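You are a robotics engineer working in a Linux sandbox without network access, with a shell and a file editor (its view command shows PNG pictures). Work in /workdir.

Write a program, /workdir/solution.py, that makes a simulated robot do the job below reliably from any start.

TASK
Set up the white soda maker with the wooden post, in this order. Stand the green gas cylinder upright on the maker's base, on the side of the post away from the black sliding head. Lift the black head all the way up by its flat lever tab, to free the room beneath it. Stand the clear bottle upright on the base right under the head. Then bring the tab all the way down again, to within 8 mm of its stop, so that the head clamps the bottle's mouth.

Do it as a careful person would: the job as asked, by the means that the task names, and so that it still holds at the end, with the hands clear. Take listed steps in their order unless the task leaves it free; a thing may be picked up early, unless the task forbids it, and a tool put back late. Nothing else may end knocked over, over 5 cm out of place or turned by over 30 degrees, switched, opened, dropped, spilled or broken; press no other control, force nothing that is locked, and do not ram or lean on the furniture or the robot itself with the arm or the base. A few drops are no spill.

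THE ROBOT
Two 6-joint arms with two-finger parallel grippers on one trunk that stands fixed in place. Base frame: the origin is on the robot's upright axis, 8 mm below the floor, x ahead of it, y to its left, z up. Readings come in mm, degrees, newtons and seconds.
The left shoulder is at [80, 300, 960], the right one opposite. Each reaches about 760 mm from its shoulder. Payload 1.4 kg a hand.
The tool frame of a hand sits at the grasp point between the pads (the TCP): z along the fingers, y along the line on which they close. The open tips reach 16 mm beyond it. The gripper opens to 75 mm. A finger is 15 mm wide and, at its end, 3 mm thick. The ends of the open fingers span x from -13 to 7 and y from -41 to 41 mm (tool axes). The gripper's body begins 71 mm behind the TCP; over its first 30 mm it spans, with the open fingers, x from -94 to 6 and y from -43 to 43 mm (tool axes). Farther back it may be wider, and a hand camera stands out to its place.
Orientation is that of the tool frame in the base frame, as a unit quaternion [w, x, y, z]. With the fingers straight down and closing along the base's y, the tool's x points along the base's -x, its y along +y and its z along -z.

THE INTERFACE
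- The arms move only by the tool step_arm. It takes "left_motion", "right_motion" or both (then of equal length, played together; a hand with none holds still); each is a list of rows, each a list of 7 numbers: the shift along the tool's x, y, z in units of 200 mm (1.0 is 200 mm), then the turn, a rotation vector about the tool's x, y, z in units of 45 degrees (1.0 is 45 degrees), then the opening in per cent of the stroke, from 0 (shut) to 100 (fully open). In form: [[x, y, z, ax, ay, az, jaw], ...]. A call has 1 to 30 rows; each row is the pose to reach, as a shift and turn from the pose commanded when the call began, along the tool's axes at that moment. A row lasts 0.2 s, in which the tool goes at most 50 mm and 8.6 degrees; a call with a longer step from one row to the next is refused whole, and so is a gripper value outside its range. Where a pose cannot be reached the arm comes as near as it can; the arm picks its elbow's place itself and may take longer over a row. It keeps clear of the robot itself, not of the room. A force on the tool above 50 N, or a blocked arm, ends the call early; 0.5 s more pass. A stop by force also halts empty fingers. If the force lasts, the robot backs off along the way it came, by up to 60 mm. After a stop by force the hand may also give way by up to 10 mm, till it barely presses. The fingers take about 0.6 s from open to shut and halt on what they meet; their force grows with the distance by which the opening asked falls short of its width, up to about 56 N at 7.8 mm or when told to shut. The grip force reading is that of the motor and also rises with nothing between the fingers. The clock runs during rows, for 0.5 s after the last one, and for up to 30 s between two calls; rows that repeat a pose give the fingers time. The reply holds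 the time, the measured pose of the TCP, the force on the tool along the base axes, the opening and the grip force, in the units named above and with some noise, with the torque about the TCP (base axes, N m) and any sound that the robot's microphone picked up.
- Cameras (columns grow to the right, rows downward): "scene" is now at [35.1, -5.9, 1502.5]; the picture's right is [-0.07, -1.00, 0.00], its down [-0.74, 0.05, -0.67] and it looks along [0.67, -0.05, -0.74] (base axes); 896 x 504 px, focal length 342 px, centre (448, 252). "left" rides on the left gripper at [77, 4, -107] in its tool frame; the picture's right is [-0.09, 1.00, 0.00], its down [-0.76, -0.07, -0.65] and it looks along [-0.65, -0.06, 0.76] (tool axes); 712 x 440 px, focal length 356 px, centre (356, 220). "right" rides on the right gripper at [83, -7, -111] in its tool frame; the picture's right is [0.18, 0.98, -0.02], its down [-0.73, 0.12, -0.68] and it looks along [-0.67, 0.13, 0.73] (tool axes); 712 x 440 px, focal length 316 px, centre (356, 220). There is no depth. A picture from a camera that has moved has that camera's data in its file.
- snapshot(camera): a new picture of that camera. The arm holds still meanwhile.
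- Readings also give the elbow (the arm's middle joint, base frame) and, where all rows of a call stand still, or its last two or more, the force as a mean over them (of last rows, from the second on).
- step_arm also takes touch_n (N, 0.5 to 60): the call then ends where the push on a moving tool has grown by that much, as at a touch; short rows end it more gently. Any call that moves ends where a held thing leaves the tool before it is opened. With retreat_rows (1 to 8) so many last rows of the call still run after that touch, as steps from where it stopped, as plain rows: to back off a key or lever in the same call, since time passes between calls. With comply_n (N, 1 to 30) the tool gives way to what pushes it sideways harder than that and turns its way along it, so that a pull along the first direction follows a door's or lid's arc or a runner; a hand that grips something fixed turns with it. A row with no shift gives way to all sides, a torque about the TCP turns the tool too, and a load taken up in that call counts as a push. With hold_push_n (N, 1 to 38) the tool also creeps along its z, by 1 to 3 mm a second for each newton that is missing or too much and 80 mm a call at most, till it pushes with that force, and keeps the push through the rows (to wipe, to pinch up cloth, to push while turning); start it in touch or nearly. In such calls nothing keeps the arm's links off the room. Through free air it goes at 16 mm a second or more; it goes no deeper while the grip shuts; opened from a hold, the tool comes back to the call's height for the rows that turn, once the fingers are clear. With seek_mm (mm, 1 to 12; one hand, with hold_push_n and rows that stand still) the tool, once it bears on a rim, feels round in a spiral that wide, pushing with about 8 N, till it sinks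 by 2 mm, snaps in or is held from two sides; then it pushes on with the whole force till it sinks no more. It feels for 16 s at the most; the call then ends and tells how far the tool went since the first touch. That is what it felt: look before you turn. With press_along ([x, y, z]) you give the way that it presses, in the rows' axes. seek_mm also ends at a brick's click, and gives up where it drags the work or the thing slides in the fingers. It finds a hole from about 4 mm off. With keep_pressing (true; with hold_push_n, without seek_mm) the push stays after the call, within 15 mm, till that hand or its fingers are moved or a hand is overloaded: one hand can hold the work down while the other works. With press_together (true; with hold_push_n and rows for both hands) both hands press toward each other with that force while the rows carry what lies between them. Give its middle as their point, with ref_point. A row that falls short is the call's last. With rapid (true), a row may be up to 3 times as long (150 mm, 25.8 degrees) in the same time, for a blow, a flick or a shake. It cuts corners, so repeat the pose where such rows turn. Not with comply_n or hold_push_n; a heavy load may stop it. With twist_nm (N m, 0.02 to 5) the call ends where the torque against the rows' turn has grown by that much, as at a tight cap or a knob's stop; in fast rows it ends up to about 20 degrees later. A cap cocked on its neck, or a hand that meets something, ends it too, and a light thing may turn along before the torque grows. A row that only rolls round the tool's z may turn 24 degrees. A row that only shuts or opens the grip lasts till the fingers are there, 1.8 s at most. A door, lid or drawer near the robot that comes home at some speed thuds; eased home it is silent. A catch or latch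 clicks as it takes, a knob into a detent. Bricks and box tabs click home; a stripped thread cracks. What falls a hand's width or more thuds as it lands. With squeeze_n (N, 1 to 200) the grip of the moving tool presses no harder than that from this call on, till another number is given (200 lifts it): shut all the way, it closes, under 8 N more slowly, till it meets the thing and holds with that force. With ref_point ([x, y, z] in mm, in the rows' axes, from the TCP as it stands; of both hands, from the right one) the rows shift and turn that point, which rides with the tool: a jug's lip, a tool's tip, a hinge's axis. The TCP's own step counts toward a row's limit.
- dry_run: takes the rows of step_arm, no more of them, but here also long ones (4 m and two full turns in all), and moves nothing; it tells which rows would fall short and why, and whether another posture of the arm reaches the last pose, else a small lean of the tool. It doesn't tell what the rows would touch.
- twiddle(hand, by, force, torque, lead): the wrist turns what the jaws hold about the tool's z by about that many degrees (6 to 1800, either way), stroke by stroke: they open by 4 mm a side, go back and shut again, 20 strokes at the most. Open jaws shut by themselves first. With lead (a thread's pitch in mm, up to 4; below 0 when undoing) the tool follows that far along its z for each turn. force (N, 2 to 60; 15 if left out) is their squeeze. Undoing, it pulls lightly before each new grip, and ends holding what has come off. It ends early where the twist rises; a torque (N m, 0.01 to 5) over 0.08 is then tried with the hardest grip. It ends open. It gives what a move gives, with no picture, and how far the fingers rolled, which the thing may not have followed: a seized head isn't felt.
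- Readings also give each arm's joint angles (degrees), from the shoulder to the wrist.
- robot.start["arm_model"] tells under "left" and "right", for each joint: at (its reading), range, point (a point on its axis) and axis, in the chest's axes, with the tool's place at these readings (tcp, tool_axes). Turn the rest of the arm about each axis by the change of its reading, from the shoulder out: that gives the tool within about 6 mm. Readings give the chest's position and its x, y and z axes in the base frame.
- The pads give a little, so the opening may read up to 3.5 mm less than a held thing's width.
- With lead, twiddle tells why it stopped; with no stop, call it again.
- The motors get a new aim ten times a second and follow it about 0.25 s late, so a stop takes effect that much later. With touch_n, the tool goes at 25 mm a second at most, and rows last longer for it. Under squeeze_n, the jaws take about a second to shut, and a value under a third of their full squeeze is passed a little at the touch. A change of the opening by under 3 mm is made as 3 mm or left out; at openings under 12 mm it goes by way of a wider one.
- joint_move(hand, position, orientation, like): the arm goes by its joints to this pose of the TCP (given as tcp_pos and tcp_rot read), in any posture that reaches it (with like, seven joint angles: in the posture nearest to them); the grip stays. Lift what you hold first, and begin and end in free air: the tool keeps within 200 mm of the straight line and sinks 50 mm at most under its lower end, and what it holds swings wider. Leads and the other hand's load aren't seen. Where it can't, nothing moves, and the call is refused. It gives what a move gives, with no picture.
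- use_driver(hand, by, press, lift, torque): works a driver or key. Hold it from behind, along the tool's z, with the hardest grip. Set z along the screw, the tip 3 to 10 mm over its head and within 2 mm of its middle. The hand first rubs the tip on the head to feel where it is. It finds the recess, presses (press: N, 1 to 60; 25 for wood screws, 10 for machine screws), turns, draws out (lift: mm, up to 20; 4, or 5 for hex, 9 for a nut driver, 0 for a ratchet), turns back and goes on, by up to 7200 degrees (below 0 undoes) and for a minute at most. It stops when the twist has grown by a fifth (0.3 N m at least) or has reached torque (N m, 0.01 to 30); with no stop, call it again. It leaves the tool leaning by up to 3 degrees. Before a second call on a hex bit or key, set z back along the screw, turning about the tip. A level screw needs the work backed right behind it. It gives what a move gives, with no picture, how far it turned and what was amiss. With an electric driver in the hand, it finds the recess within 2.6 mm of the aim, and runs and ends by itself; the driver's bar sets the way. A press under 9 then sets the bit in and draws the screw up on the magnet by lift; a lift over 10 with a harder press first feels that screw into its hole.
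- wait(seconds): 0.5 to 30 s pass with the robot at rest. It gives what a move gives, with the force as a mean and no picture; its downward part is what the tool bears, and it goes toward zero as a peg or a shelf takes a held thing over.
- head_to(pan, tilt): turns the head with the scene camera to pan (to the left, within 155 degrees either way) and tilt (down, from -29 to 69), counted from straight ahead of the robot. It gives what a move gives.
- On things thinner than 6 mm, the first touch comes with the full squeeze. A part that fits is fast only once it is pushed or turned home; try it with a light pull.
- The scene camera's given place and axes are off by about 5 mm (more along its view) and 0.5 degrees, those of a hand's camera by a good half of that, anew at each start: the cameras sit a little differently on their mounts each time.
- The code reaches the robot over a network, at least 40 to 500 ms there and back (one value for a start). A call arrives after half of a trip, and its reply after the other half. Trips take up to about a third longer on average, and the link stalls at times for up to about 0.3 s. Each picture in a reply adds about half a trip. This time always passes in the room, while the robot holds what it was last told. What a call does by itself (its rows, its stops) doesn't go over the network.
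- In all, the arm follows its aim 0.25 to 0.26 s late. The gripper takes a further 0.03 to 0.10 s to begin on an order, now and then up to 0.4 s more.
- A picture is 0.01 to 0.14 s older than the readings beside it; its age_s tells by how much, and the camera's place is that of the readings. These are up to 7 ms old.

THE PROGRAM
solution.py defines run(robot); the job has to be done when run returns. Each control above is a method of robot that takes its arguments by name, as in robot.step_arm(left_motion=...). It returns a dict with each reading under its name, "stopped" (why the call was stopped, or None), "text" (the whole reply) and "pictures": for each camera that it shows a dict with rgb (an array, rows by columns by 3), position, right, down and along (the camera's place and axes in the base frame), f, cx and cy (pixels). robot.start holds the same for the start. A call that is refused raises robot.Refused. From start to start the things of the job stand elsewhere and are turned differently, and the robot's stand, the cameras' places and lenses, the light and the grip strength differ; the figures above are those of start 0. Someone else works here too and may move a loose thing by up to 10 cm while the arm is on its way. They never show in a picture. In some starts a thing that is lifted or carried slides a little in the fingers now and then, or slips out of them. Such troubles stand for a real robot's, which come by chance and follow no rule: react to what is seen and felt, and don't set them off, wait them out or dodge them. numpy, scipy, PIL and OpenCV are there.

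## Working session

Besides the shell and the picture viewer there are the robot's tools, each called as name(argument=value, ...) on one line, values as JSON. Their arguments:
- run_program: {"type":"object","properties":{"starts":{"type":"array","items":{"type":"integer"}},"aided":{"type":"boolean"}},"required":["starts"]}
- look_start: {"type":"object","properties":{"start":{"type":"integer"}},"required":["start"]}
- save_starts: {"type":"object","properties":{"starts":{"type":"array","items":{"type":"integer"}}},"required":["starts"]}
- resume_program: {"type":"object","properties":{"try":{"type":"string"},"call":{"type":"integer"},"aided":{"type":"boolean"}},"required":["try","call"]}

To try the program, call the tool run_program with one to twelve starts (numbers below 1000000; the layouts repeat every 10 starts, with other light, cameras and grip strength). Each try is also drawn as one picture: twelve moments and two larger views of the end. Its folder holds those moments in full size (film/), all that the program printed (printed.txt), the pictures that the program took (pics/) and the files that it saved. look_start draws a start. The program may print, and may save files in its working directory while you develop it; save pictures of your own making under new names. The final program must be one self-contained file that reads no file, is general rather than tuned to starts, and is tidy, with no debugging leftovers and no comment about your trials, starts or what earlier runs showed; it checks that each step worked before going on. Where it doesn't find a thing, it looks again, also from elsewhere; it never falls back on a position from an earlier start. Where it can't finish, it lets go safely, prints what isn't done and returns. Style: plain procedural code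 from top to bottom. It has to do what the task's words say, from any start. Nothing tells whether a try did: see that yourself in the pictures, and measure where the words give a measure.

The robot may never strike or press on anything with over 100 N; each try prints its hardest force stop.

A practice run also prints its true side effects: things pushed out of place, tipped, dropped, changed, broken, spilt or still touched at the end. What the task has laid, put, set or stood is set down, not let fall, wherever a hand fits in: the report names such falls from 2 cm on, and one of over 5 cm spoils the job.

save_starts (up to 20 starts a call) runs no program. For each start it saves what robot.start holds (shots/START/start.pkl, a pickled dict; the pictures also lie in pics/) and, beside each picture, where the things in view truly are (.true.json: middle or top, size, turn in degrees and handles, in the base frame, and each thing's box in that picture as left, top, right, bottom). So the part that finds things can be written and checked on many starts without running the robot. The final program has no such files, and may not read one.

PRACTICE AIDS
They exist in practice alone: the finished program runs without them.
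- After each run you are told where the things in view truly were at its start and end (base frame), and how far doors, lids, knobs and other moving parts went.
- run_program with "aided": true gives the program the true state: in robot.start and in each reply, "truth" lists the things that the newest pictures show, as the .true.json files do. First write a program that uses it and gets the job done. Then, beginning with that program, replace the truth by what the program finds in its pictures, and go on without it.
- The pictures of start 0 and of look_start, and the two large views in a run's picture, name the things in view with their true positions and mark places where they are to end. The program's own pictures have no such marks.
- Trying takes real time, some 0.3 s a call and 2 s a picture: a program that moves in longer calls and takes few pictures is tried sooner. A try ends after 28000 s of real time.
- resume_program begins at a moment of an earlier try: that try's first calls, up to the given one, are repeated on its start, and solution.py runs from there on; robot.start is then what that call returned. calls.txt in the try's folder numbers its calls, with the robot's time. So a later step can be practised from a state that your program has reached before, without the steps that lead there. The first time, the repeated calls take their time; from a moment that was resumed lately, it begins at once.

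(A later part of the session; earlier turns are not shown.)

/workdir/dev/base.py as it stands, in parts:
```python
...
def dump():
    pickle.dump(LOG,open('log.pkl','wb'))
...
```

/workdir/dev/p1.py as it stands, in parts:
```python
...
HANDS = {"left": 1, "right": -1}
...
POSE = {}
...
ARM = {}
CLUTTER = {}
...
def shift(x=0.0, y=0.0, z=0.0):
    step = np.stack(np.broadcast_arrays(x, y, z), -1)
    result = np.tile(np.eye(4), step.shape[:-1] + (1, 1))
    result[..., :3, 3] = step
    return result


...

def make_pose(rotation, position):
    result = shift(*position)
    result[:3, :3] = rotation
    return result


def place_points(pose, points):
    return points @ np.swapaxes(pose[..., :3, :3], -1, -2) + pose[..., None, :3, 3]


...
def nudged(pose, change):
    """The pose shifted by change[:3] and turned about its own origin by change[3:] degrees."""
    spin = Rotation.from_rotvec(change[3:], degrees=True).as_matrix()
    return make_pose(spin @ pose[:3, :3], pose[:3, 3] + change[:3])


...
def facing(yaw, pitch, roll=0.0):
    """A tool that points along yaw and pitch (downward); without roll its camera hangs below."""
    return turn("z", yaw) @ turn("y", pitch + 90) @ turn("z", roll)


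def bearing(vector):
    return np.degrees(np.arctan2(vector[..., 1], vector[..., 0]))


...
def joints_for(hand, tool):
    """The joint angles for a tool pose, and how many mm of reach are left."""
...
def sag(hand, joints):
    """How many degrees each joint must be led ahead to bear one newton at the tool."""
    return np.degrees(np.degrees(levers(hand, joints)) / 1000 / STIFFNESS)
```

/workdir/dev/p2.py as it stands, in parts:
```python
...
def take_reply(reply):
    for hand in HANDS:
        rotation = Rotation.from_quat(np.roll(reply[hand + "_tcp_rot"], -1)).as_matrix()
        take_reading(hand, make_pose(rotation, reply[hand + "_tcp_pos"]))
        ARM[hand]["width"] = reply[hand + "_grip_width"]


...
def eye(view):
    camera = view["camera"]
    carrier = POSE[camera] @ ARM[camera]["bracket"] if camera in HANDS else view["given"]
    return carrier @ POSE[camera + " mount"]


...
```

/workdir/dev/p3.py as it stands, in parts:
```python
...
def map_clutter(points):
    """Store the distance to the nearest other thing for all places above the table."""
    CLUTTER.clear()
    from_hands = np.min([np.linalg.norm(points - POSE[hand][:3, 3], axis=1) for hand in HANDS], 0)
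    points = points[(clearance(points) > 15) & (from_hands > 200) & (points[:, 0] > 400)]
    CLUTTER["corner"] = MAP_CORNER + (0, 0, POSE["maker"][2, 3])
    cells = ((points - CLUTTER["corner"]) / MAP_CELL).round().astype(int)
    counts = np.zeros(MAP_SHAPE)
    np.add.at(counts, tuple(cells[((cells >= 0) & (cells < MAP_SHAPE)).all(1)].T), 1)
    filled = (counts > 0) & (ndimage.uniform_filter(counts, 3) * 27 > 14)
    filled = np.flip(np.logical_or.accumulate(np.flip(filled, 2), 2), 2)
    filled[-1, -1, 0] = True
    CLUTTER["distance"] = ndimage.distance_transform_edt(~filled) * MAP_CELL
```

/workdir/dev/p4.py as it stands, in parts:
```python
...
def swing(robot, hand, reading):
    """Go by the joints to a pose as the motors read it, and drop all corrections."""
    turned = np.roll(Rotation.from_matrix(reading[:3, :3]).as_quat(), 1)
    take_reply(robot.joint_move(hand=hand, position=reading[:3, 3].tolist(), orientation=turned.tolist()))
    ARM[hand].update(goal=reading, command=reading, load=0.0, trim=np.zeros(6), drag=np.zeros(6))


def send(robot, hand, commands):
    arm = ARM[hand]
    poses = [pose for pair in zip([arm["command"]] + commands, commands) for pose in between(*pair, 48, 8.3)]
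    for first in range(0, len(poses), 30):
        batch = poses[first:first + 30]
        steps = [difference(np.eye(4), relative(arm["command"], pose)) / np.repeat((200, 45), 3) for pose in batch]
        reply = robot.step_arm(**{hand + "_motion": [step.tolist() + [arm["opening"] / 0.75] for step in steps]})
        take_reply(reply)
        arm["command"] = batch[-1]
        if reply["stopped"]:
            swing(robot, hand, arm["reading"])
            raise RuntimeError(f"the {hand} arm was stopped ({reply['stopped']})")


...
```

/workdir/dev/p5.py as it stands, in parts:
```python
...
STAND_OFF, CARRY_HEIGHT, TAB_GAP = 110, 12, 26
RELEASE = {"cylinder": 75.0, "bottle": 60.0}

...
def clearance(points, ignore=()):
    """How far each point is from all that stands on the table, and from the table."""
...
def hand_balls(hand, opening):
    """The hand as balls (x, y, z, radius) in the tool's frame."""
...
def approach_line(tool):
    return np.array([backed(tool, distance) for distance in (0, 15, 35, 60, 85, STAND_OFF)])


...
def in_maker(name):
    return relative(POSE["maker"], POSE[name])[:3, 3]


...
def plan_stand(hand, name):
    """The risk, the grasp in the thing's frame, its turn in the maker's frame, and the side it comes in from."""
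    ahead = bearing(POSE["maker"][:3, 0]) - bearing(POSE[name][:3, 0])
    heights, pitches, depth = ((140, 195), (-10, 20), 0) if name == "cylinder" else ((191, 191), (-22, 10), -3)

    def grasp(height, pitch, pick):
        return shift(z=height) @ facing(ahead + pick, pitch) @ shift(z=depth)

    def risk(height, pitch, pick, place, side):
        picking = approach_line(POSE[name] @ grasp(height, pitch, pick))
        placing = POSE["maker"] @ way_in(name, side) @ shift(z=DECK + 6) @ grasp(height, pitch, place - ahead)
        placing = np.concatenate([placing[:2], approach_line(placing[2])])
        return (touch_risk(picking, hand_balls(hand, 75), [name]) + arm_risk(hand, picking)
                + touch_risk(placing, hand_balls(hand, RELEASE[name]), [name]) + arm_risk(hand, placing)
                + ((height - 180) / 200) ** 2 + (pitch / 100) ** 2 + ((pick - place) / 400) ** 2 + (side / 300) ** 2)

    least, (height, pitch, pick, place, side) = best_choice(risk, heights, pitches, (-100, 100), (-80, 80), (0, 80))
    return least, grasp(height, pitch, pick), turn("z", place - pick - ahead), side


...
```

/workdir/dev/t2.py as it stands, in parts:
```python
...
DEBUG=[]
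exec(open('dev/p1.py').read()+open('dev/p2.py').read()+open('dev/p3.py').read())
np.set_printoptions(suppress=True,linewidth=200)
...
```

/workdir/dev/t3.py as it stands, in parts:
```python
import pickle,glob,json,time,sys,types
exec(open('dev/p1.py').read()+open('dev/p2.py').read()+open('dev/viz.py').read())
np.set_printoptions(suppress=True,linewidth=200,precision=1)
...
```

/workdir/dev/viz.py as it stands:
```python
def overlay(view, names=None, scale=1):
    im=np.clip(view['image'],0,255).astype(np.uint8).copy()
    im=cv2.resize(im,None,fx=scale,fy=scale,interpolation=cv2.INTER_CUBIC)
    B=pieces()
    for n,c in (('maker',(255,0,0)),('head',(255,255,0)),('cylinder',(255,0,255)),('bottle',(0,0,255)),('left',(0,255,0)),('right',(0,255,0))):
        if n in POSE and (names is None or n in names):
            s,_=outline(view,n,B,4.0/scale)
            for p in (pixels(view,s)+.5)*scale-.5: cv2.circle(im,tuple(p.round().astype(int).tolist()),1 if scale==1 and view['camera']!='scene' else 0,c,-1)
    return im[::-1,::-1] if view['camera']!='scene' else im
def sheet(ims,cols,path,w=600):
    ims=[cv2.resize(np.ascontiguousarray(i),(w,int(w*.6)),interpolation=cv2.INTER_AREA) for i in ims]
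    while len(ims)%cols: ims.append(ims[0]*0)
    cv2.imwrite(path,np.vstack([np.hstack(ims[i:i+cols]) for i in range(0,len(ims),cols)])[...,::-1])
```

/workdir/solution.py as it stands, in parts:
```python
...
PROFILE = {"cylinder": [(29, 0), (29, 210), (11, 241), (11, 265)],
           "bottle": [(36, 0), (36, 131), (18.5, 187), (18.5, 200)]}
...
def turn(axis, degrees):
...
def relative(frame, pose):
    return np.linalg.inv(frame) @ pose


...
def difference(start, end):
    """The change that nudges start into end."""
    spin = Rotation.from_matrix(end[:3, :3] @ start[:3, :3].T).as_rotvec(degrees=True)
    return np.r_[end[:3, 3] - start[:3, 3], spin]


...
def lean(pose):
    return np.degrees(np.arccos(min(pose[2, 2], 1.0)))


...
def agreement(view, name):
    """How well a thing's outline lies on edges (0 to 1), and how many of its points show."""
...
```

```bash
cd /workdir && cat > /tmp/a.py <<'E'
import pickle
exec(''.join(open(f'dev/p{i}.py').read() for i in range(1,7)))
np.set_printoptions(suppress=True,linewidth=200,precision=1)
for n in (10,11,13,19):
    a,b,c=pickle.load(open(f'/tmp/st{n}.pkl','rb')); POSE.update(a); ARM.update(b); CLUTTER.update(c)
    print(n,POSE['maker'][:3,3],bearing(POSE['maker'][:3,0]).round(),POSE['cylinder'][:3,3])
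    for pitch in (-10,0,10,20):
      for h in (170,):
        yaw=np.arange(-10,61,10.)
        T=POSE['maker']@shift(0,-72,26+h)@facing(yaw,pitch)@shift(z=-5)
        q,r=joints_for('right',T); B=hand_balls('right',68)
        print(pitch,h,'reach',r,'room',(clearance(place_points(approach_line(T),B[:,:3]),['cylinder'])-B[:,3]).min(-1).min(0))
E
python3 /tmp/a.py
```

```text
10 [723.  -25.6 887.7] 16.0 [ 583.7 -210.   887.7]
-10 170 reach [ 51.3  55.   51.9  42.2  26.6   5.6 -20.  -51.6] room [-12.7  -4.9   2.4   5.6   6.4   8.4  11.5  15.6]
0 170 reach [ 34.4  37.8  34.9  25.8  11.   -8.7 -32.2 -58.5] room [-11.   -4.9   2.8   6.    7.    9.1  12.3  14.8]
10 170 reach [  8.   11.3   8.5  -0.3 -14.8 -34.6 -59.8 -92.8] room [-14.2  -9.4  -3.8  -3.2  -7.3  -9.4  -3.1  -2.6]
20 170 reach [ -25.7  -22.6  -25.2  -33.6  -47.7  -67.6  -93.9 -128.9] room [-20.9 -17.7 -18.5 -20.7 -20.9 -20.9 -17.7 -12.8]
11 [738.8 -14.  882.8] 21.0 [ 623.5 -127.4  882.8]
-10 170 reach [ 31.2  32.   26.   13.7  -4.3 -27.3 -55.1 -91.2] room [-12.7 -10.1 -18.6  -8.9   5.4   8.4  11.5  15.6]
0 170 reach [ 15.1  15.8  10.2  -1.5 -18.5 -39.9 -64.8 -92.1] room [-11.   -9.  -18.   -8.1   5.4   9.1  12.3  14.8]
10 170 reach [ -10.5   -9.8  -15.2  -26.4  -43.2  -65.2  -93.  -131. ] room [-14.2 -10.  -19.8  -8.5  -7.3  -9.4  -3.1  -2.6]
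20 170 reach [ -43.5  -42.8  -48.   -58.8  -75.2  -97.6 -127.  -166.5] room [-20.9 -17.7 -18.5 -20.7 -20.9 -20.9 -17.7 -12.8]
13 [700.8  67.2 881.5] 5.0 [ 705.6 -232.5  881.5]
-10 170 reach [29.7 45.7 55.6 58.9 55.5 45.4 29.3  8. ] room [-12.7  -4.9   2.4  -6.2 -18.8 -22.  -21.1  -6.4]
0 170 reach [14.6 29.7 39.  42.2 38.9 29.4 14.2 -5.7] room [-11.   -4.9   2.8  -3.5 -18.3 -22.  -22.   -7. ]
10 170 reach [-10.7   3.9  13.   16.   12.8   3.7 -11.1 -31.3] room [-14.2  -9.4  -3.8  -3.2 -16.4 -20.9 -20.9  -5.8]
20 170 reach [-43.4 -29.1 -20.5 -17.7 -20.6 -29.4 -43.8 -64. ] room [-20.9 -17.7 -18.5 -20.7 -20.9 -20.9 -17.7 -12.8]
19 [719.9  88.9 877.3] 2.0 [ 590.8 -242.   877.3]
-10 170 reach [ 0.8 18.8 31.1 37.  36.1 28.6 14.7 -4.7] room [-12.7  -4.9   2.4   5.6   6.4   8.4  11.5  15.6]
0 170 reach [-13.    4.   15.7  21.2  20.4  13.2   0.2 -18.1] room [-11.   -4.9   2.8   6.    7.    9.1  12.3  14.8]
10 170 reach [-37.4 -20.6  -9.4  -4.1  -4.9 -11.8 -24.4 -42.5] room [-14.2  -9.4  -3.8  -3.2  -7.3  -9.4  -3.1  -2.6]
20 170 reach [-69.2 -52.8 -42.  -37.  -37.7 -44.3 -56.5 -74.4] room [-20.9 -17.7 -18.5 -20.7 -20.9 -20.9 -17.7 -12.8]
```

```bash
cd /workdir && cat > /tmp/a.py <<'E'
import pickle
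exec(''.join(open(f'dev/p{i}.py').read() for i in range(1,7))+open('dev/viz.py').read())
ims=[]
for n in range(10,20):
    a,b,c=pickle.load(open(f'/tmp/st{n}.pkl','rb')); POSE.update(a); ARM.update(b); CLUTTER.update(c)
    X,Y=np.meshgrid(np.arange(950,350,-2.),np.arange(450,-550,-2.),indexing='ij'); H=np.zeros(X.shape)
    for z in range(10,290,15): H[clearance(np.dstack([X,Y,X*0+z+POSE['maker'][2,3]]))<1]=z
    im=cv2.applyColorMap(np.clip(H,0,255).astype(np.uint8),cv2.COLORMAP_JET)[...,::-1].copy(); im[H==0]=40; im[(X%100==0)|(Y%100==0)]=90; im[Y==0]=200
    cv2.putText(im,str(n),(5,20),0,.7,(255,255,255)); ims.append(im)
sheet(ims,3,'/tmp/maps.png',450)
E
python3 /tmp/a.py
```

```text
(no output)
```

View /tmp/maps.png

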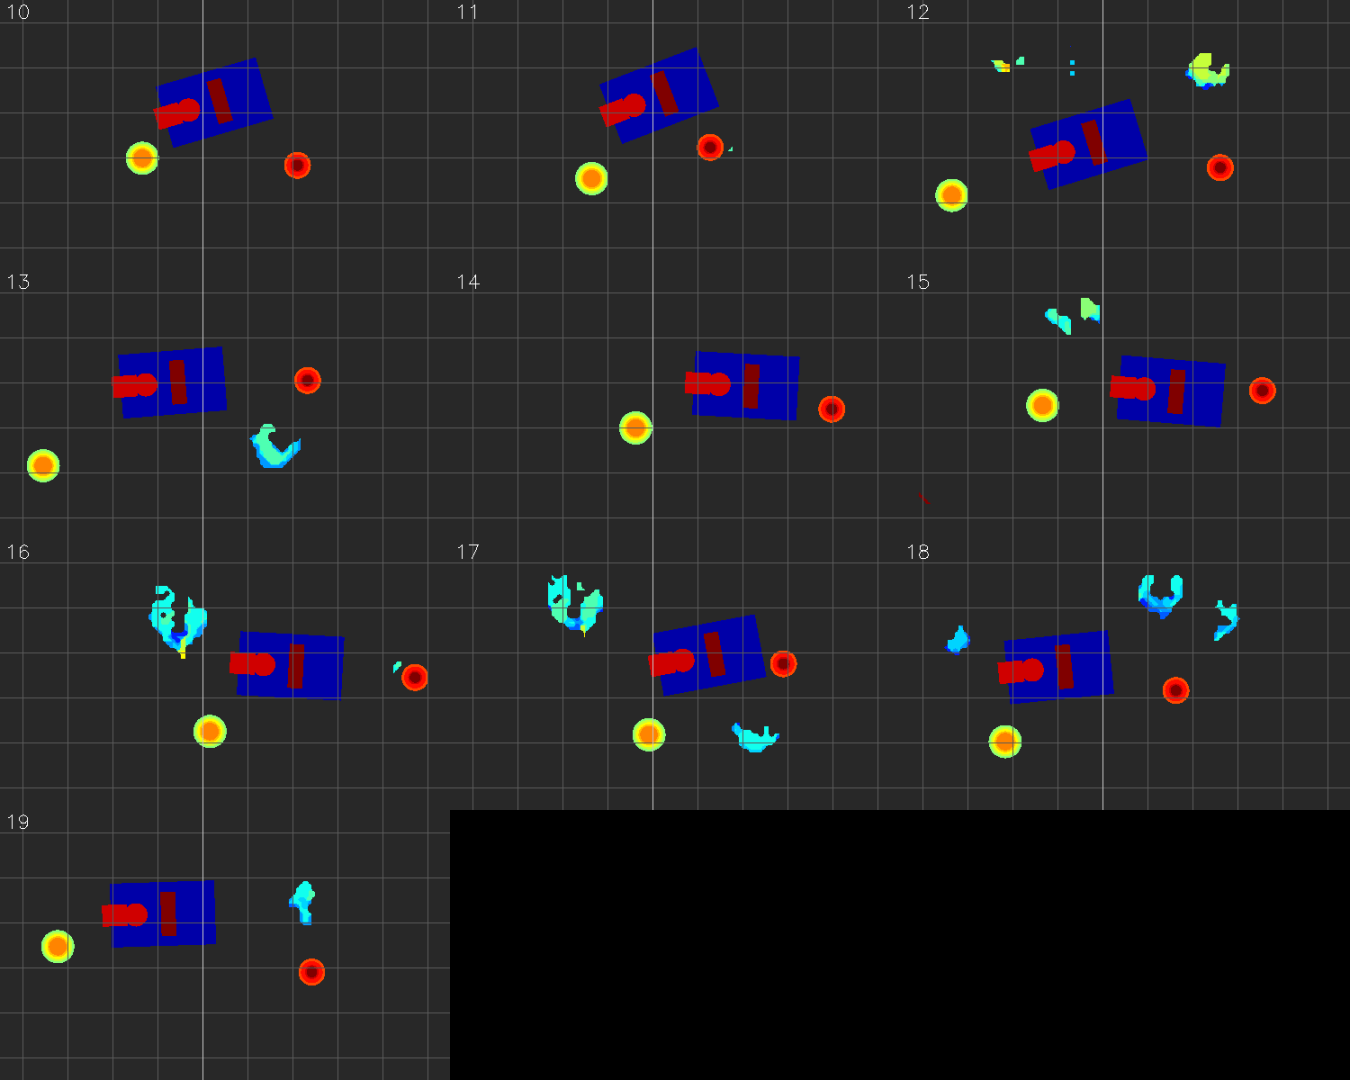

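```bash
cd /workdir && python3 - <<'E'
s=open('dev/p3.py').read()
s=s.replace('''    filled[-1, -1, 0] = True
''','''    filled &= (ndimage.uniform_filter(filled[..., 0] * 49.0, 7) > 7)[..., None]
    filled[-1, -1, 0] = True
''').replace('clearance(points) > 15','clearance(points) > 20')
open('dev/p3.py','w').write(s)
s=open('dev/p5.py').read()
s=s.replace('"cylinder": 75.0','"cylinder": 70.0')
s=s.replace('''    heights, pitches, depth = ((140, 195), (-10, 20), 0) if name == "cylinder" else ((191, 191), (-22, 10), -3)
''','''    heights, pitches = ((140, 195), (-14, 15)) if name == "cylinder" else ((191, 191), (-22, 10))
''').replace('shift(z=depth)','shift(z=-3)')
open('dev/p5.py','w').write(s)
E
cat > dev/wrap.py <<'E'


# ================= dev wrapper
import pickle, traceback, time
np.set_printoptions(suppress=True, linewidth=220, precision=1)
LOG = []; TRUTH = {}; VIEWS = []
class Spy:
    def __init__(s, robot):
        s.r = robot; s.start = robot.start; s.Refused = robot.Refused; s.n = 0; s.note(robot.start)
        LOG.append(('start', {}, robot.start))
    def note(s, r):
        for t in r.get('truth') or []: TRUTH[t['name']] = dict(t, n=s.n)
        if 'time_s' in r: s.last = r
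    def __getattr__(s, name):
        def call(**kw):
            try: r = getattr(s.r, name)(**kw)
            except s.Refused as e:
                LOG.append((name, kw, str(e))); print('REFUSED', name, e); raise
            s.n += 1; s.note(r); LOG.append((name, kw, r))
            if r['stopped']: print(s.n, 'STOPPED', r['stopped'])
            for k in r:
                if 'sound' in k or 'hear' in k: print(s.n, 'SOUND', r[k])
            return r
        return call
def true_poses():
    out = {}
    t = TRUTH.get('soda maker')
    if t: out['maker'] = shift(*t['centre'][:2], t['foot_top_z'][0]) @ turn('z', t['yaw'] + 180)
    for k, y in (('soda maker bottle stand', 60), ('soda maker gas cylinder bay', -70)):
        u = TRUTH.get(k)
        if u and (not t or u['n'] > t['n']): out['maker'] = shift(*u['top']) @ turn('z', u['yaw'] + 180) @ shift(0, -y, -20); t = u
    return out
def report(robot, hand, tag, views=()):
    s = '%3d %-7s' % (robot.n, tag)
    if hand:
        a = ARM[hand]; s += '%s e%s miss%s L%.1f w%.0f' % (hand[0], a['error'], difference(a['goal'], a['reading'])[:3].round().astype(int), a['load'], a['width'])
    M = true_poses().get('maker')
    for name, tn in (('maker', None), ('head', 'soda maker sealing head'), ('cylinder', 'gas cylinder'), ('bottle', 'soda bottle')):
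        if name not in POSE: continue
        s += ' |' + name[0]
        if views: s += ' ' + '/'.join('%d' % (100 * agreement(v, name)[0]) for v in views)
        t = TRUTH.get(tn)
        if name == 'maker':
            if M is not None: s += str(difference(M, POSE['maker'])[[0, 1, 2, 5]].round().astype(int))
        elif name == 'head': s += ' %.1f' % in_maker('head')[2] + (' T%.1f' % (44 - t['now']) if t else '')
        else:
            mid = (relative(POSE['maker'], POSE[name]) @ shift(z=PROFILE[name][-1][1] / 2))[:3, 3]
            s += str(in_maker(name).round().astype(int)) + '%.0f' % lean(POSE[name])
            if t and M is not None: s += ' d%s%s' % ((mid - place_points(np.linalg.inv(M), np.array([t['centre']]))[0]).round().astype(int), t['tilt']) + ('?' if t['n'] < robot.n - 1 else '')
    print(' '.join(s.split()).replace('[ ', '['))
def hook(name, after=None, before=None):
    f = globals()[name]
    def g(*a, **k):
        if before: before(*a)
        r = f(*a, **k)
        if after: after(r, *a)
        return r
    globals()[name] = g
def seen_hook(r, robot, hand, *a):
    report(robot, hand, 'obs', r)
    if 'overlay' in globals(): VIEWS.append((robot.n, [overlay(v, scale=2 if v['camera'] == 'scene' else 1) for v in r]))
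hook('observe', seen_hook)
hook('survey', lambda r, robot, *a: report(robot, None, 'survey'))
hook('heave', lambda r, robot, hand, *a: print(robot.n, 'heave', np.round(a, 1), r, 'L%.1f z%.0f' % (ARM[hand]['load'], POSE[hand][2, 3] - POSE['maker'][2, 3]), 'F', robot.last[hand + '_wrist_force']))
hook('best_choice', lambda r, f, *a: print('   ', f.__qualname__.split('.')[0], '%.2f' % r[0], r[1].round()))
hook('stand', None, lambda robot, name: print('== stand', name, robot.last['time_s']))
hook('slide_head', None, lambda robot, way: print('== slide', way, robot.last['time_s']))
_run = run
def run(robot):
    spy = Spy(robot)
    try:
        _run(spy)
    except Exception:
        print(traceback.format_exc()[-600:])
    finally:
        if 'overlay' not in globals(): pickle.dump(LOG, open('log.pkl', 'wb'))
E
cat > dev/mk.sh <<'E'
cd /workdir
python3 - "$@" <<'P'
import sys
s='\n\n\n'.join(open(f'dev/p{i}.py').read().strip('\n') for i in range(1,7))+'\n'
if 'final' not in sys.argv: s+=open('dev/wrap.py').read()
open('solution.py','w').write(s); compile(s,'s','exec')
P
E
bash dev/mk.sh; rm /tmp/st*.pkl; export OMP_NUM_THREADS=1 OPENBLAS_NUM_THREADS=1; (python3 dev/t4.py 0 > /tmp/o0 2>&1 & python3 dev/t4.py 1 > /tmp/o1 2>&1; wait); cat /tmp/o0 /tmp/o1 | grep cyl; df -h /workdir | tail -1
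```

```text
 10 cyl 297.39 [140. -14. -63. -44.  15.] 0.7s | 0.54 [195.  -5.   6.  14.  41.] 0.7s | 
 12 cyl 3.37 [145.  -8. -64.   6.  11.] 0.7s | 0.13 [181.  -2.  17.  49.   6.] 0.7s | 
 14 cyl 3873.59 [140. -14. -47. -42.   0.] 0.7s | 0.10 [177.  -1.  27.  52.   0.] 0.8s | 
 16 cyl 5129.67 [143. -14. -47. -42.   0.] 0.7s | 0.10 [179.  -2.  18.  52.   0.] 0.7s | 
 18 cyl 0.45 [161.  -2. -35.  14.   2.] 0.7s | 0.09 [178.  -3.  35.  53.   5.] 0.7s | 
 11 cyl 429.18 [140. -14. -68. -46.   2.] 0.7s | 0.47 [166.  -7.  21.  14.  12.] 0.7s | 
 13 cyl 973.03 [172. -14. -58.   9.  12.] 0.7s | 0.62 [194.   0.  26.  13.   6.] 0.7s | 
 15 cyl 2926.63 [152. -14. -42. -40.   0.] 0.7s | 0.08 [173.  -1.  26.  55.   3.] 0.8s | 
 17 cyl 1828.97 [142. -14. -62. -39.   0.] 0.7s | 0.23 [169.  -0.  25.  47.  26.] 0.7s | 
 19 cyl 0.97 [154. -12. -42.  12.  24.] 0.7s | 0.19 [171.  -5.  34.  43.   7.] 0.7s | 
/dev/vda        252G  2.2G   79G   3% /
```

run_program(starts=[0], aided=true)

```text
start 0: the program ran to its end; ended at 222 s after 213 calls; force stops 0; side effects: none; picture: runs/007_start0/film.png
truly, at the start (base frame, mm): gas cylinder middle [581.0, -206.0, 1021.0], turned 48.0 degrees; soda maker gas cylinder bay top [740.0, -89.0, 908.0], turned -163.0 degrees; soda maker sealing head middle [698.0, 54.0, 1122.0], slid to 44.0 (shut 0.0, open 44.0); soda bottle middle [593.0, 137.0, 988.0], turned 102.0 degrees; soda maker bottle stand top [703.0, 36.0, 908.0], turned -163.0 degrees
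truly, at the end (base frame, mm): gas cylinder middle [745.0, -89.0, 1041.0], turned 57.0 degrees; soda maker gas cylinder bay top [741.0, -87.0, 908.0], turned -165.0 degrees; soda maker sealing head middle [702.0, 57.0, 1122.0], slid to 44.0 (shut 0.0, open 44.0); soda bottle middle [704.0, 34.0, 1008.0], turned 114.0 degrees; soda maker bottle stand top [707.0, 38.0, 908.0], turned -165.0 degrees; soda maker middle [723.0, -20.0, 1056.0], turned -165.0 degrees; soda maker gas button middle [715.0, 9.0, 1228.0], slid to -0.0 (shut 0.0, open 6.0)
truly, parts that move: soda maker sealing head slides from 0 (shut) to 44 (open) mm: 44 at the start, -0 to 44 on the way, 44 at the end; soda maker gas button slides from 0 (shut) to 6 (open) mm: -0 at the start, -0 to -0 on the way, -0 at the end
 0.04 [-17.  36.  46.]
134 obs l e[2.3 5.5 -5.6 0.2 1.1 -1.1] miss[2 1 -3] L0.0 w75 |m 83/58[1 6 1 0] |h 78/82 43.1 T43.9 |c 86/46[0 -71 20]0 d[-2 2 -1]0 |b 75/70[-77 188 0]0 d[-1 -1 0]0
137 obs l e[1.2 3.5 -6.1 0.5 1.2 -1.4] miss[0 0 0] L0.0 w75 |m 82/55[1 6 1 -1] |h 78/74 43.0 T43.9 |c 86/78[1 -71 20]0 d[-1 1 -1]0 |b 82/79[-77 188 0]0 d[-1 -1 0]0
140 obs l e[0.9 2.8 -5.2 0.5 1.7 -1.2] miss[0 -1 0] L0.0 w75 |m 79/57[1 6 1 -1] |h 78/73 42.6 T43.9 |c 85/73[1 -71 20]0 d[-1 2 -1]0 |b 55/88[-81 188 0]0 d[-5 -1 0]0
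146 heave [ 8 20] True L0.8 z200 F [-0.4, -0.8, -3.4]
148 obs l e[0.5 2.5 -2.6 0.3 2.4 -0.9] miss[0 1 -2] L0.8 w39 |m 83/66[1 6 1 0] |h 81/76 43.6 T43.9 |c 86/84[0 -71 20]0 d[-2 2 -1]0 |b 88/87[-79 189 14]0 d[-3 -1 4]0
    way_to 0.04 [-51.  10.   0.]
152 obs l e[1.8 4.3 -5.2 -0.3 1.1 0. ] miss[1 0 -5] L0.8 w39 |m 80/81[1 6 1 0] |h 77/78 43.9 T43.9 |c 85/81[2 -72 20]0 d[1 0 -1]0 |b 0/84[-121 87 22]1 d[-3 0 0]1
158 obs l e[0.6 1.2 -6.2 -0.4 1. -0.4] miss[-3 1 8] L0.8 w39 |m 78/78[1 6 1 0] |h 74/64 43.7 T43.9 |c 86/75[3 -73 20]0 d[1 0 -1]0 |b 0/82[-66 69 38]3 d[1 0 -2]1
167 obs l e[-3.3 2.5 -9.7 -1.2 1.5 -0.4] miss[-1 2 2] L0.8 w39 |m 85/73[1 5 1 0] |h 69/67 44.5 T43.9 |c 88/76[3 -72 20]0 d[1 1 -1]0 |b 3/84[-5 63 23]1 d[-4 2 -5]3
181 obs l e[1.2 3.1 -6.8 -1. 1. -0.1] miss[2 2 -6] L0.0 w60 |m 80/76[1 6 1 1] |h 75/82 43.8 T43.8 |c 91/85[4 -73 20]0 d[0 -1 -1]0 |b 50/74[-4 57 20]0 d[0 0 0]0
== slide -1 187.5
    plan_tab 0.26 [ -7. 122. -11.  -1.]
    plan_tab 2.07 [-20. 128.  25.  -1.]
183 obs l e[1.9 3.5 -6.9 -0.8 0.9 -0.1] miss[2 2 -6] L0.0 w60 |m 81/77[1 6 1 1] |h 79/83 43.6 T43.8 |c 87/86[4 -73 20]0 d[0 -1 -1]0 |b 55/72[-4 57 20]0 d[0 0 0]0
    plan_tab 0.26 [ -7. 122.  -9.  -1.]
    way_to 0.02 [-34.   3.   0.]
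186 obs l e[1.2 3.7 -2.2 0.8 0.8 -0.4] miss[0 1 -2] L0.0 w26 |m 77/48[1 6 1 1] |h 84/82 44.2 T43.8 |c 90/0[3 -73 20]0 d[0 0 -1]0 |b 57/98[-3 57 20]0 d[2 0 0]0
190 obs l e[1.8 5.2 -2.6 0.7 1.6 -0.3] miss[0 -1 -1] L0.0 w26 |m 80/53[1 6 1 1] |h 81/85 44.1 T43.8 |c 91/0[3 -72 20]0 d[0 0 -1]0 |b 59/94[0 57 20]0 d[4 0 0]0
193 obs l e[1. 0.2 -3.3 -0.6 2.5 -0.2] miss[0 1 1] L0.0 w26 |m 79/72[1 6 1 1] |h 83/72 44.8 T43.8 |c 91/0[3 -73 20]0 d[0 0 -1]0 |b 53/86[0 56 20]0 d[4 -2 0]0
206 heave [-45.8  26. ] True L-4.8 z228 F [-0.9, 1.0, 5.1]
208 heave [-14.    6.3] False L-6.4 z228 F [-3.1, 1.3, 7.1]
213 obs l e[2.7 0.5 -1.5 -0.9 1.3 0.3] miss[2 0 -3] L0.0 w26 |m 79/81[1 6 1 1] |h 91/67 0.9 T0.0 |c 91/0[3 -73 20]0 d[-1 0 -1]0 |b 77/90[0 56 20]0 d[5 -1 0]0
```

```bash
cd /workdir && head -48 runs/007_start0/printed.txt | cut -c1-200
```

```text
18 survey |m[1 5 1 0] |h 0.4 T0.0 |c[-186 -137 0]0 d[1 -1 0]0 |b[-73 189 0]0 d[3 1 0]0
== stand cylinder 16.9
    plan_stand 269.29 [140. -14. -89. -44.  26.]
    plan_stand 0.58 [191.  -4. -17.  13.   6.]
22 obs r e[-0.4 3.2 -5.9 -1.8 0.6 5.5] miss[1 -2 -3] L0.0 w75 |m 85/75[1 5 1 0] |h 91/46 0.0 T0.0 |c 83/74[-186 -137 0]0 d[1 -1 0]0 |b 84/49[-75 189 0]0 d[1 1 0]0
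    plan_stand 0.61 [192.  -5.   5.  13.   0.]
    way_to 0.01 [6. 3. 7.]
25 obs r e[8.8 2.5 -13.5 -1. 1.8 4.3] miss[0 1 -2] L0.0 w75 |m 86/55[2 6 1 0] |h 89/28 -0.7 T0.0 |c 79/73[-186 -138 0]0 d[1 -2 0]0 |b 83/51[-74 189 0]0 d[1 -1 0]0
29 obs r e[7.6 4.4 -14. -1. 2.9 4. ] miss[0 0 -1] L0.0 w75 |m 85/77[2 6 1 0] |h 92/78 -0.2 T0.0 |c 76/89[-186 -137 0]0 d[1 -2 0]0 |b 82/61[-75 189 0]0 d[0 0 0]0
33 obs r e[7.4 2.1 -14.4 -0.7 2.9 3.7] miss[1 0 0] L0.0 w75 |m 86/70[2 6 1 0] |h 93/76 -0.1 T0.0 |c 74/91[-187 -136 0]0 d[0 -1 0]0 |b 84/41[-74 189 0]0 d[1 0 0]0
50 heave [ 8 20] True L9.6 z203 F [0.6, -1.2, -13.2]
52 obs r e[6.2 3.8 -14.2 -0.7 2.9 4.1] miss[0 0 -1] L9.6 w57 |m 85/70[2 6 1 0] |h 93/75 -0.1 T0.0 |c 75/86[-182 -133 11]1 d[-2 -1 -1]1 |b 82/48[-74 189 0]0 d[1 0 0]0
    way_to 0.02 [-22.  -6.   0.]
56 obs r e[7.5 2.2 -16.4 -0.5 2.7 3.8] miss[-1 2 -6] L9.6 w57 |m 84/54[2 6 1 0] |h 91/76 -0.3 T0.0 |c 81/82[-116 -74 24]1 d[1 -3 -1]0 |b 81/74[-76 189 0]0 d[-1 -1 0]0
64 obs r e[7.2 2.7 -14.8 -0.6 3.6 4.4] miss[-5 0 8] L9.6 w57 |m 82/66[2 6 1 0] |h 92/70 0.1 T0.0 |c 72/86[-74 -68 43]0 d[0 0 1]0 |b 84/0[-73 190 0]0 d[2 1 0]0
73 obs r e[6. 2.5 -14.6 0.5 2.8 4.6] miss[0 -3 4] L9.6 w57 |m 81/88[2 6 1 1] |h 91/63 0.8 T0.0 |c 85/85[0 -73 29]1 d[-3 2 2]1 |b 84/0[-71 190 0]0 d[4 1 0]0
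85 obs r e[6.1 4.7 -14.4 -0.7 3.5 4.7] miss[1 1 -4] L0.0 w70 |m 84/72[2 5 1 0] |h 88/69 0.9 T0.0 |c 88/87[3 -72 20]0 d[0 1 0]0 |b 82/50[-73 190 0]0 d[2 1 0]0
== slide 1 87.4
    plan_tab 0.58 [ -6. 128. -68.  -1.]
    plan_tab 1.41 [-20. 128.  27.  -1.]
    way_to 0.01 [0. 7. 0.]
91 obs l e[-3.1 6.6 -2.8 0. 0.1 -2.3] miss[2 2 -3] L0.0 w75 |m 84/66[1 5 1 0] |h 90/64 -0.2 T0.0 |c 94/77[4 -72 20]0 d[2 1 0]0 |b 81/71[-75 189 0]0 d[1 1 0]0
    plan_tab 0.64 [ -6. 128. -66.  -0.]
    way_to 0.19 [ 4. 25.  0.]
94 obs l e[4.2 7.6 -2.4 -0.3 0.7 -2.5] miss[-1 1 3] L0.0 w27 |m 83/69[2 6 1 0] |h 84/72 -1.3 T0.0 |c 91/0[4 -72 20]0 d[1 1 -1]0 |b 82/95[-76 189 0]0 d[-1 0 0]0
98 obs l e[3.6 8.3 -3. -0.2 0.9 -2. ] miss[0 0 1] L0.0 w27 |m 80/72[2 6 1 -1] |h 88/81 -1.5 T0.0 |c 94/0[4 -72 20]0 d[1 1 -1]0 |b 83/91[-77 188 0]0 d[-2 -1 0]0
102 obs l e[2.3 7.7 -3.5 0. 1.1 -2. ] miss[0 0 0] L0.0 w27 |m 81/66[2 6 1 -1] |h 80/79 -0.9 T0.0 |c 94/0[4 -72 20]0 d[1 1 -1]0 |b 75/91[-76 188 0]0 d[-1 -1 0]0
122 heave [45.9 26. ] True L5.6 z283 F [-12.4, 0.2, -9.0]
124 heave [14.   7.1] False L7.2 z284 F [-1.6, -0.4, -6.6]
129 obs l e[2.1 6.1 -1.8 0.1 1. -2. ] miss[2 0 -5] L0.0 w27 |m 80/69[1 6 1 -1] |h 77/74 42.8 T43.9 |c 91/0[4 -72 20]0 d[2 1 -1]0 |b 84/83[-77 188 0]0 d[-1 -2 0]0
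== stand bottle 136.5
    plan_stand 0.08 [191. -10. -16. -10.  10.]
    plan_stand 0.09 [191. -10.  11.  -9.  11.]
131 obs l e[3.5 6.7 -2.7 0.2 0.9 -2.3] miss[2 0 -5] L0.0 w27 |m 83/72[1 6 1 0] |h 63/70 42.5 T43.9 |c 91/0[4 -72 20]0 d[2 1 -1]0 |b 83/82[-75 189 0]0 d[1 -1 0]0
    plan_stand 0.08 [191. -10. -23. -10.  10.]
    way_to 0.04 [-17.  36.  46.]
134 obs l e[2.3 5.5 -5.6 0.2 1.1 -1.1] miss[2 1 -3] L0.0 w75 |m 83/58[1 6 1 0] |h 78/82 43.1 T43.9 |c 86/46[0 -71 20]0 d[-2 2 -1]0 |b 75/70[-77 188 0]0 d[-1 -1 0]0
137 obs l e[1.2 3.5 -6.1 0.5 1.2 -1.4] miss[0 0 0] L0.0 w75 |m 82/55[1 6 1 -1] |h 78/74 43.0 T43.9 |c 86/78[1 -71 20]0 d[-1 1 -1]0 |b 82/79[-77 188 0]0 d[-1 -1 0]0
140 obs l e[0.9 2.8 -5.2 0.5 1.7 -1.2] miss[0 -1 0] L0.0 w75 |m 79/57[1 6 1 -1] |h 78/73 42.6 T43.9 |c 85/73[1 -71 20]0 d[-1 2 -1]0 |b 55/88[-81 188 0]0 d[-5 -1 0]0
146 heave [ 8 20] True L0.8 z200 F [-0.4, -0.8, -3.4]
148 obs l e[0.5 2.5 -2.6 0.3 2.4 -0.9] miss[0 1 -2] L0.8 w39 |m 83/66[1 6 1 0] |h 81/76 43.6 T43.9 |c 86/84[0 -71 20]0 d[-2 2 -1]0 |b 88/87[-79 189 14]0 d[-3 -1 4]0
    way_to 0.04 [-51.  10.   0.]
152 obs l e[1.8 4.3 -5.2 -0.3 1.1 0. ] miss[1 0 -5] L0.8 w39 |m 80/81[1 6 1 0] |h 77/78 43.9 T43.9 |c 85/81[2 -72 20]0 d[1 0 -1]0 |b 0/84[-121 87 22]1 d[-3 0 0]1
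158 obs l e[0.6 1.2 -6.2 -0.4 1. -0.4] miss[-3 1 8] L0.8 w39 |m 78/78[1 6 1 0] |h 74/64 43.7 T43.9 |c 86/75[3 -73 20]0 d[1 0 -1]0 |b 0/82[-66 69 38]3 d[1 0 -2]1
167 obs l e[-3.3 2.5 -9.7 -1.2 1.5 -0.4] miss[-1 2 2] L0.8 w39 |m 85/73[1 5 1 0] |h 69/67 44.5 T43.9 |c 88/76[3 -72 20]0 d[1 1 -1]0 |b 3/84[-5 63 23]1 d[-4 2 -5]3
181 obs l e[1.2 3.1 -6.8 -1. 1. -0.1] miss[2 2 -6] L0.0 w60 |m 80/76[1 6 1 1] |h 75/82 43.8 T43.8 |c 91/85[4 -73 20]0 d[0 -1 -1]0 |b 50/74[-4 57 20]0 d[0 0 0]0
== slide -1 187.5
    plan_tab 0.26 [ -7. 122. -11.  -1.]
```

View /workdir/runs/007_start0/film.png

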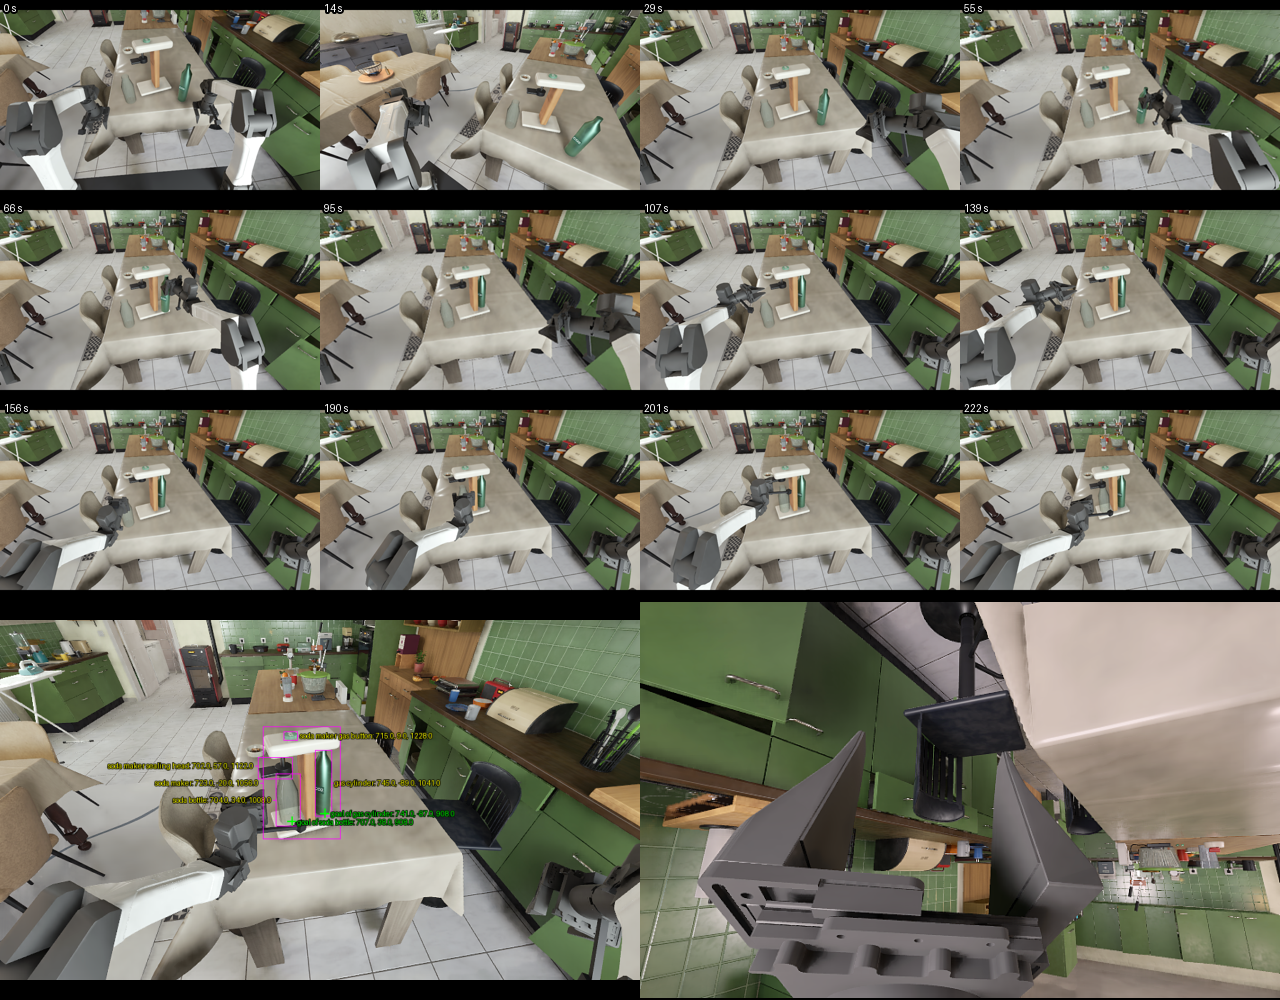

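```bash
cd /workdir && cat > dev/fric.py <<'E'
import pickle,sys,glob
exec(open('dev/p1.py').read())
np.set_printoptions(suppress=True,linewidth=200,precision=2)
def pose(r,h): return make_pose(Rotation.from_quat(np.roll(r[h+'_tcp_rot'],-1)).as_matrix(),r[h+'_tcp_pos'])
D=[]
for f in sys.argv[1:]:
    L=pickle.load(open(f,'rb')); C={h:pose(L[0][2],h) for h in HANDS}; Q={h:joints_for(h,C[h])[0] for h in HANDS}
    for n,(name,kw,r) in enumerate(L):
        if isinstance(r,str): continue
        if name=='joint_move': h=kw['hand']; C[h]=make_pose(Rotation.from_quat(np.roll(kw['orientation'],-1)).as_matrix(),kw['position']); Q[h]=joints_for(h,pose(r,h))[0]
        if name=='step_arm':
            h='left' if 'left_motion' in kw else 'right'
            P=[C[h]]+[C[h]@nudged(np.eye(4),np.array(row[:6])*np.repeat((200,45),3)) for row in kw[h+'_motion']]; C[h]=P[-1]
            qc=joints_for(h,np.array(P))[0]; qm=joints_for(h,pose(r,h))[0]
            D.append((f,n,h,len(P)-1,qc[-1]-qc[-2],qc[-1]-qc[0],qm-Q[h],qc[-1]-qm,r[h+'_grip_width'],sag(h,qm))); Q[h]=qm
for f in sys.argv[1:]:
  for h in HANDS:
    for lab,lo,hi in (('free',62,80),('cyl',52,59),('bot',35,45)):
        S=[d for d in D if d[0]==f and d[2]==h and lo<d[8]<hi and d[3]>2]
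        if not S: continue
        out=[]
        for j in range(6):
            a=[d[7][j] for d in S if d[4][j]>.1 and d[6][j]>.5]; b=[d[7][j] for d in S if d[4][j]<-.1 and d[6][j]<-.5]
            out.append('%+.2f/%+.2f'%(np.median(a) if a else np.nan,np.median(b) if b else np.nan))
        print(f[5:-8],h[0],lab,*out)
if len(sys.argv)==2:
  for d in D:
    if 50<d[1]<78 or 146<d[1]<172: print(d[1],d[3],'dc',d[5][1:4],'dq',d[6][1:4],'lag',d[7][1:4],'N',(d[7]/d[9])[1:4].round(1))
E
python3 dev/fric.py runs/007_start0/log.pkl 2>/dev/null; python3 dev/fric.py runs/007_start0/log.pkl runs/006_start0/log.pkl 2>/dev/null | tail -4; ls -la runs/007_start0/log.pkl
```

```text
007_start0 l free +0.22/-0.52 +0.41/-0.38 +0.65/-0.26 +0.17/-0.91 +0.42/-0.54 +0.23/-0.50
007_start0 l bot +0.19/-0.34 +0.48/-1.19 +0.54/-1.07 -0.46/-0.30 +0.33/-0.38 +0.37/-0.16
007_start0 r free -0.05/-0.30 +0.53/-0.62 +0.27/-0.53 +0.52/-0.29 -0.19/-0.42 +0.37/-0.28
007_start0 r cyl +0.19/+nan -2.94/+nan -1.84/-4.32 -11.19/+nan +nan/+nan +nan/+nan
53 8 dc [ 13.52 -17.42   5.49] dq [ 12.2  -17.13   4.33] lag [ -2.94  -4.11 -11.15] N [ 7.3 12.1  8.2]
54 2 dc [-2.32 -3.01  4.29] dq [-0.33 -2.65  4.77] lag [ -4.93  -4.47 -11.63] N [12.2 13.   8.6]
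57 1 dc [-0.61  0.22  0.89] dq [-0.57 -0.02  0.4 ] lag [ -4.97  -4.22 -11.14] N [12.3 12.3  8.2]
58 1 dc [-0.41 -1.04  1.88] dq [-0.51 -1.12  2.1 ] lag [ -4.87  -4.14 -11.35] N [12.1 12.   8.3]
59 1 dc [ 0.46  1.03 -0.81] dq [ 0.09 -0.02  0.03] lag [ -4.51  -3.09 -12.19] N [11.2  9.   9. ]
60 1 dc [ 0.03  0.28 -0.24] dq [ 0.02 -0.06  0.09] lag [ -4.5   -2.76 -12.53] N [11.1  8.   9.2]
61 1 dc [-0.06  0.34 -0.34] dq [-0.07  0.18 -0.05] lag [ -4.48  -2.6  -12.81] N [11.1  7.5  9.4]
62 5 dc [ 10.93 -16.11   5.22] dq [  9.37 -14.13   3.94] lag [ -2.93  -4.58 -11.53] N [ 6.7 13.1  8.4]
65 1 dc [ 0.77  2.63 -3.92] dq [ 1.13  0.32 -2.1 ] lag [ -3.29  -2.27 -13.35] N [7.5 6.5 9.8]
66 1 dc [ 0.99  0.5  -0.85] dq [ 0.78  1.02 -1.1 ] lag [ -3.08  -2.78 -13.1 ] N [7.  8.  9.6]
67 1 dc [ 0.21 -1.16  0.83] dq [-0.04 -0.02  0.15] lag [ -2.84  -3.91 -12.42] N [ 6.5 11.3  9.1]
68 1 dc [ 0.24 -0.49  0.11] dq [ 0.54 -0.26 -0.35] lag [ -3.13  -4.14 -11.96] N [ 7.1 12.   8.8]
69 1 dc [-1.15 -0.23  0.46] dq [-0.09 -0.67  0.52] lag [ -4.19  -3.71 -12.03] N [ 9.5 10.7  8.8]
70 1 dc [-0.21  1.12 -0.3 ] dq [-0.03  0.14 -0.09] lag [ -4.37  -2.73 -12.24] N [9.9 7.9 9. ]
71 7 dc [ 17.98 -29.76  11.63] dq [ 16.99 -28.17  10.61] lag [ -3.38  -4.32 -11.23] N [ 6.9 12.3  8.2]
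74 1 dc [ 1.22 -2.44  1.65] dq [ 1.21 -2.19  1.47] lag [ -3.37  -4.56 -11.04] N [ 6.9 13.   8.2]
75 1 dc [ 0.32 -0.6   0.89] dq [ 0.54 -1.11  1.27] lag [ -3.59  -4.05 -11.42] N [ 7.3 11.6  8.4]
76 1 dc [-0.99  1.16 -0.89] dq [-0.11 -0.02  0.12] lag [ -4.47  -2.87 -12.43] N [9.1 8.2 9.2]
77 1 dc [-0.23  0.53 -0.5 ] dq [ 0.18  0.12 -0.26] lag [ -4.88  -2.46 -12.67] N [9.9 7.  9.4]
149 13 dc [ 16.03 -19.87   0.66] dq [ 14.68 -19.53   0.05] lag [ 0.35 -1.16 -0.1 ] N [-0.9  3.9  0.1]
150 3 dc [-2.67 -2.29  3.96] dq [-1.13 -2.47  4.32] lag [-1.19 -0.99 -0.46] N [3.  3.3 0.4]
153 1 dc [-0.69 -1.56  4.  ] dq [-0.67 -1.73  3.76] lag [-1.21 -0.82 -0.21] N [3.1 2.7 0.2]
154 1 dc [-0.26 -0.17  0.27] dq [-0.09 -0.37  0.69] lag [-1.38 -0.62 -0.63] N [3.5 2.  0.6]
155 1 dc [-0.17  0.91 -0.91] dq [-0.09  0.13 -0.75] lag [-1.46  0.16 -0.8 ] N [ 3.7 -0.5  0.7]
156 6 dc [  9.56 -14.83   7.27] dq [  7.63 -13.75   6.96] lag [ 0.48 -0.93 -0.48] N [-1.1  2.9  0.4]
159 1 dc [-1.54 -0.28  3.81] dq [-0.17 -0.14  3.96] lag [-0.9  -1.06 -0.63] N [2.1 3.3 0.6]
160 1 dc [ 1.26 -0.33 -0.67] dq [ 0.2  -0.54 -0.21] lag [ 0.16 -0.84 -1.09] N [-0.4  2.6  1. ]
161 1 dc [0.31 0.97 0.28] dq [0.   0.14 0.03] lag [ 0.47 -0.01 -0.84] N [-1.1  0.   0.7]
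162 1 dc [0.31 0.12 0.15] dq [ 0.47  0.27 -0.16] lag [ 0.31 -0.17 -0.53] N [-0.7  0.5  0.5]
163 1 dc [-0.71 -0.89  0.41] dq [-0.09 -0.18  0.41] lag [-0.3  -0.88 -0.53] N [0.7 2.7 0.5]
164 1 dc [-0.32 -0.07 -0.81] dq [ 0.04 -0.22 -0.19] lag [-0.66 -0.72 -1.16] N [1.5 2.3 1. ]
165 8 dc [ 15.44 -25.54  12.26] dq [ 14.09 -24.7   11.2 ] lag [ 0.69 -1.57 -0.09] N [-1.4  4.7  0.1]
168 1 dc [ 0.84 -1.43 -0.52] dq [ 0.94 -1.35 -0.3 ] lag [ 0.59 -1.65 -0.31] N [-1.2  5.   0.3]
169 1 dc [ 0.31 -0.65  0.7 ] dq [ 0.86 -1.73  1.01] lag [ 0.04 -0.57 -0.63] N [-0.1  1.7  0.5]
170 1 dc [-1.28  1.44 -0.92] dq [-0.15  0.93 -1.07] lag [-1.09 -0.06 -0.47] N [2.3 0.2 0.4]
171 1 dc [-0.41  0.15  1.02] dq [-0.1  -0.04  0.73] lag [-1.4   0.12 -0.19] N [ 2.9 -0.4  0.2]
006_start0 l free +0.19/-0.20 +0.73/-0.31 +0.29/-0.58 +0.53/-1.47 +0.09/-0.06 +0.23/+nan
006_start0 l bot +0.29/-0.23 +0.44/-0.95 +0.10/-0.98 -0.76/-1.84 +0.39/-0.35 +nan/-0.18
006_start0 r free +0.21/+0.30 +0.66/-0.33 -0.06/-0.66 +0.16/-0.55 +0.53/+0.41 +0.26/+nan
006_start0 r cyl +0.32/-0.23 -2.82/-3.88 -2.41/-3.67 -11.36/-12.58 +0.77/-0.79 +nan/-0.31
-rw-r--r-- 1 agent agent 79415075 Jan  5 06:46 runs/007_start0/log.pkl
```

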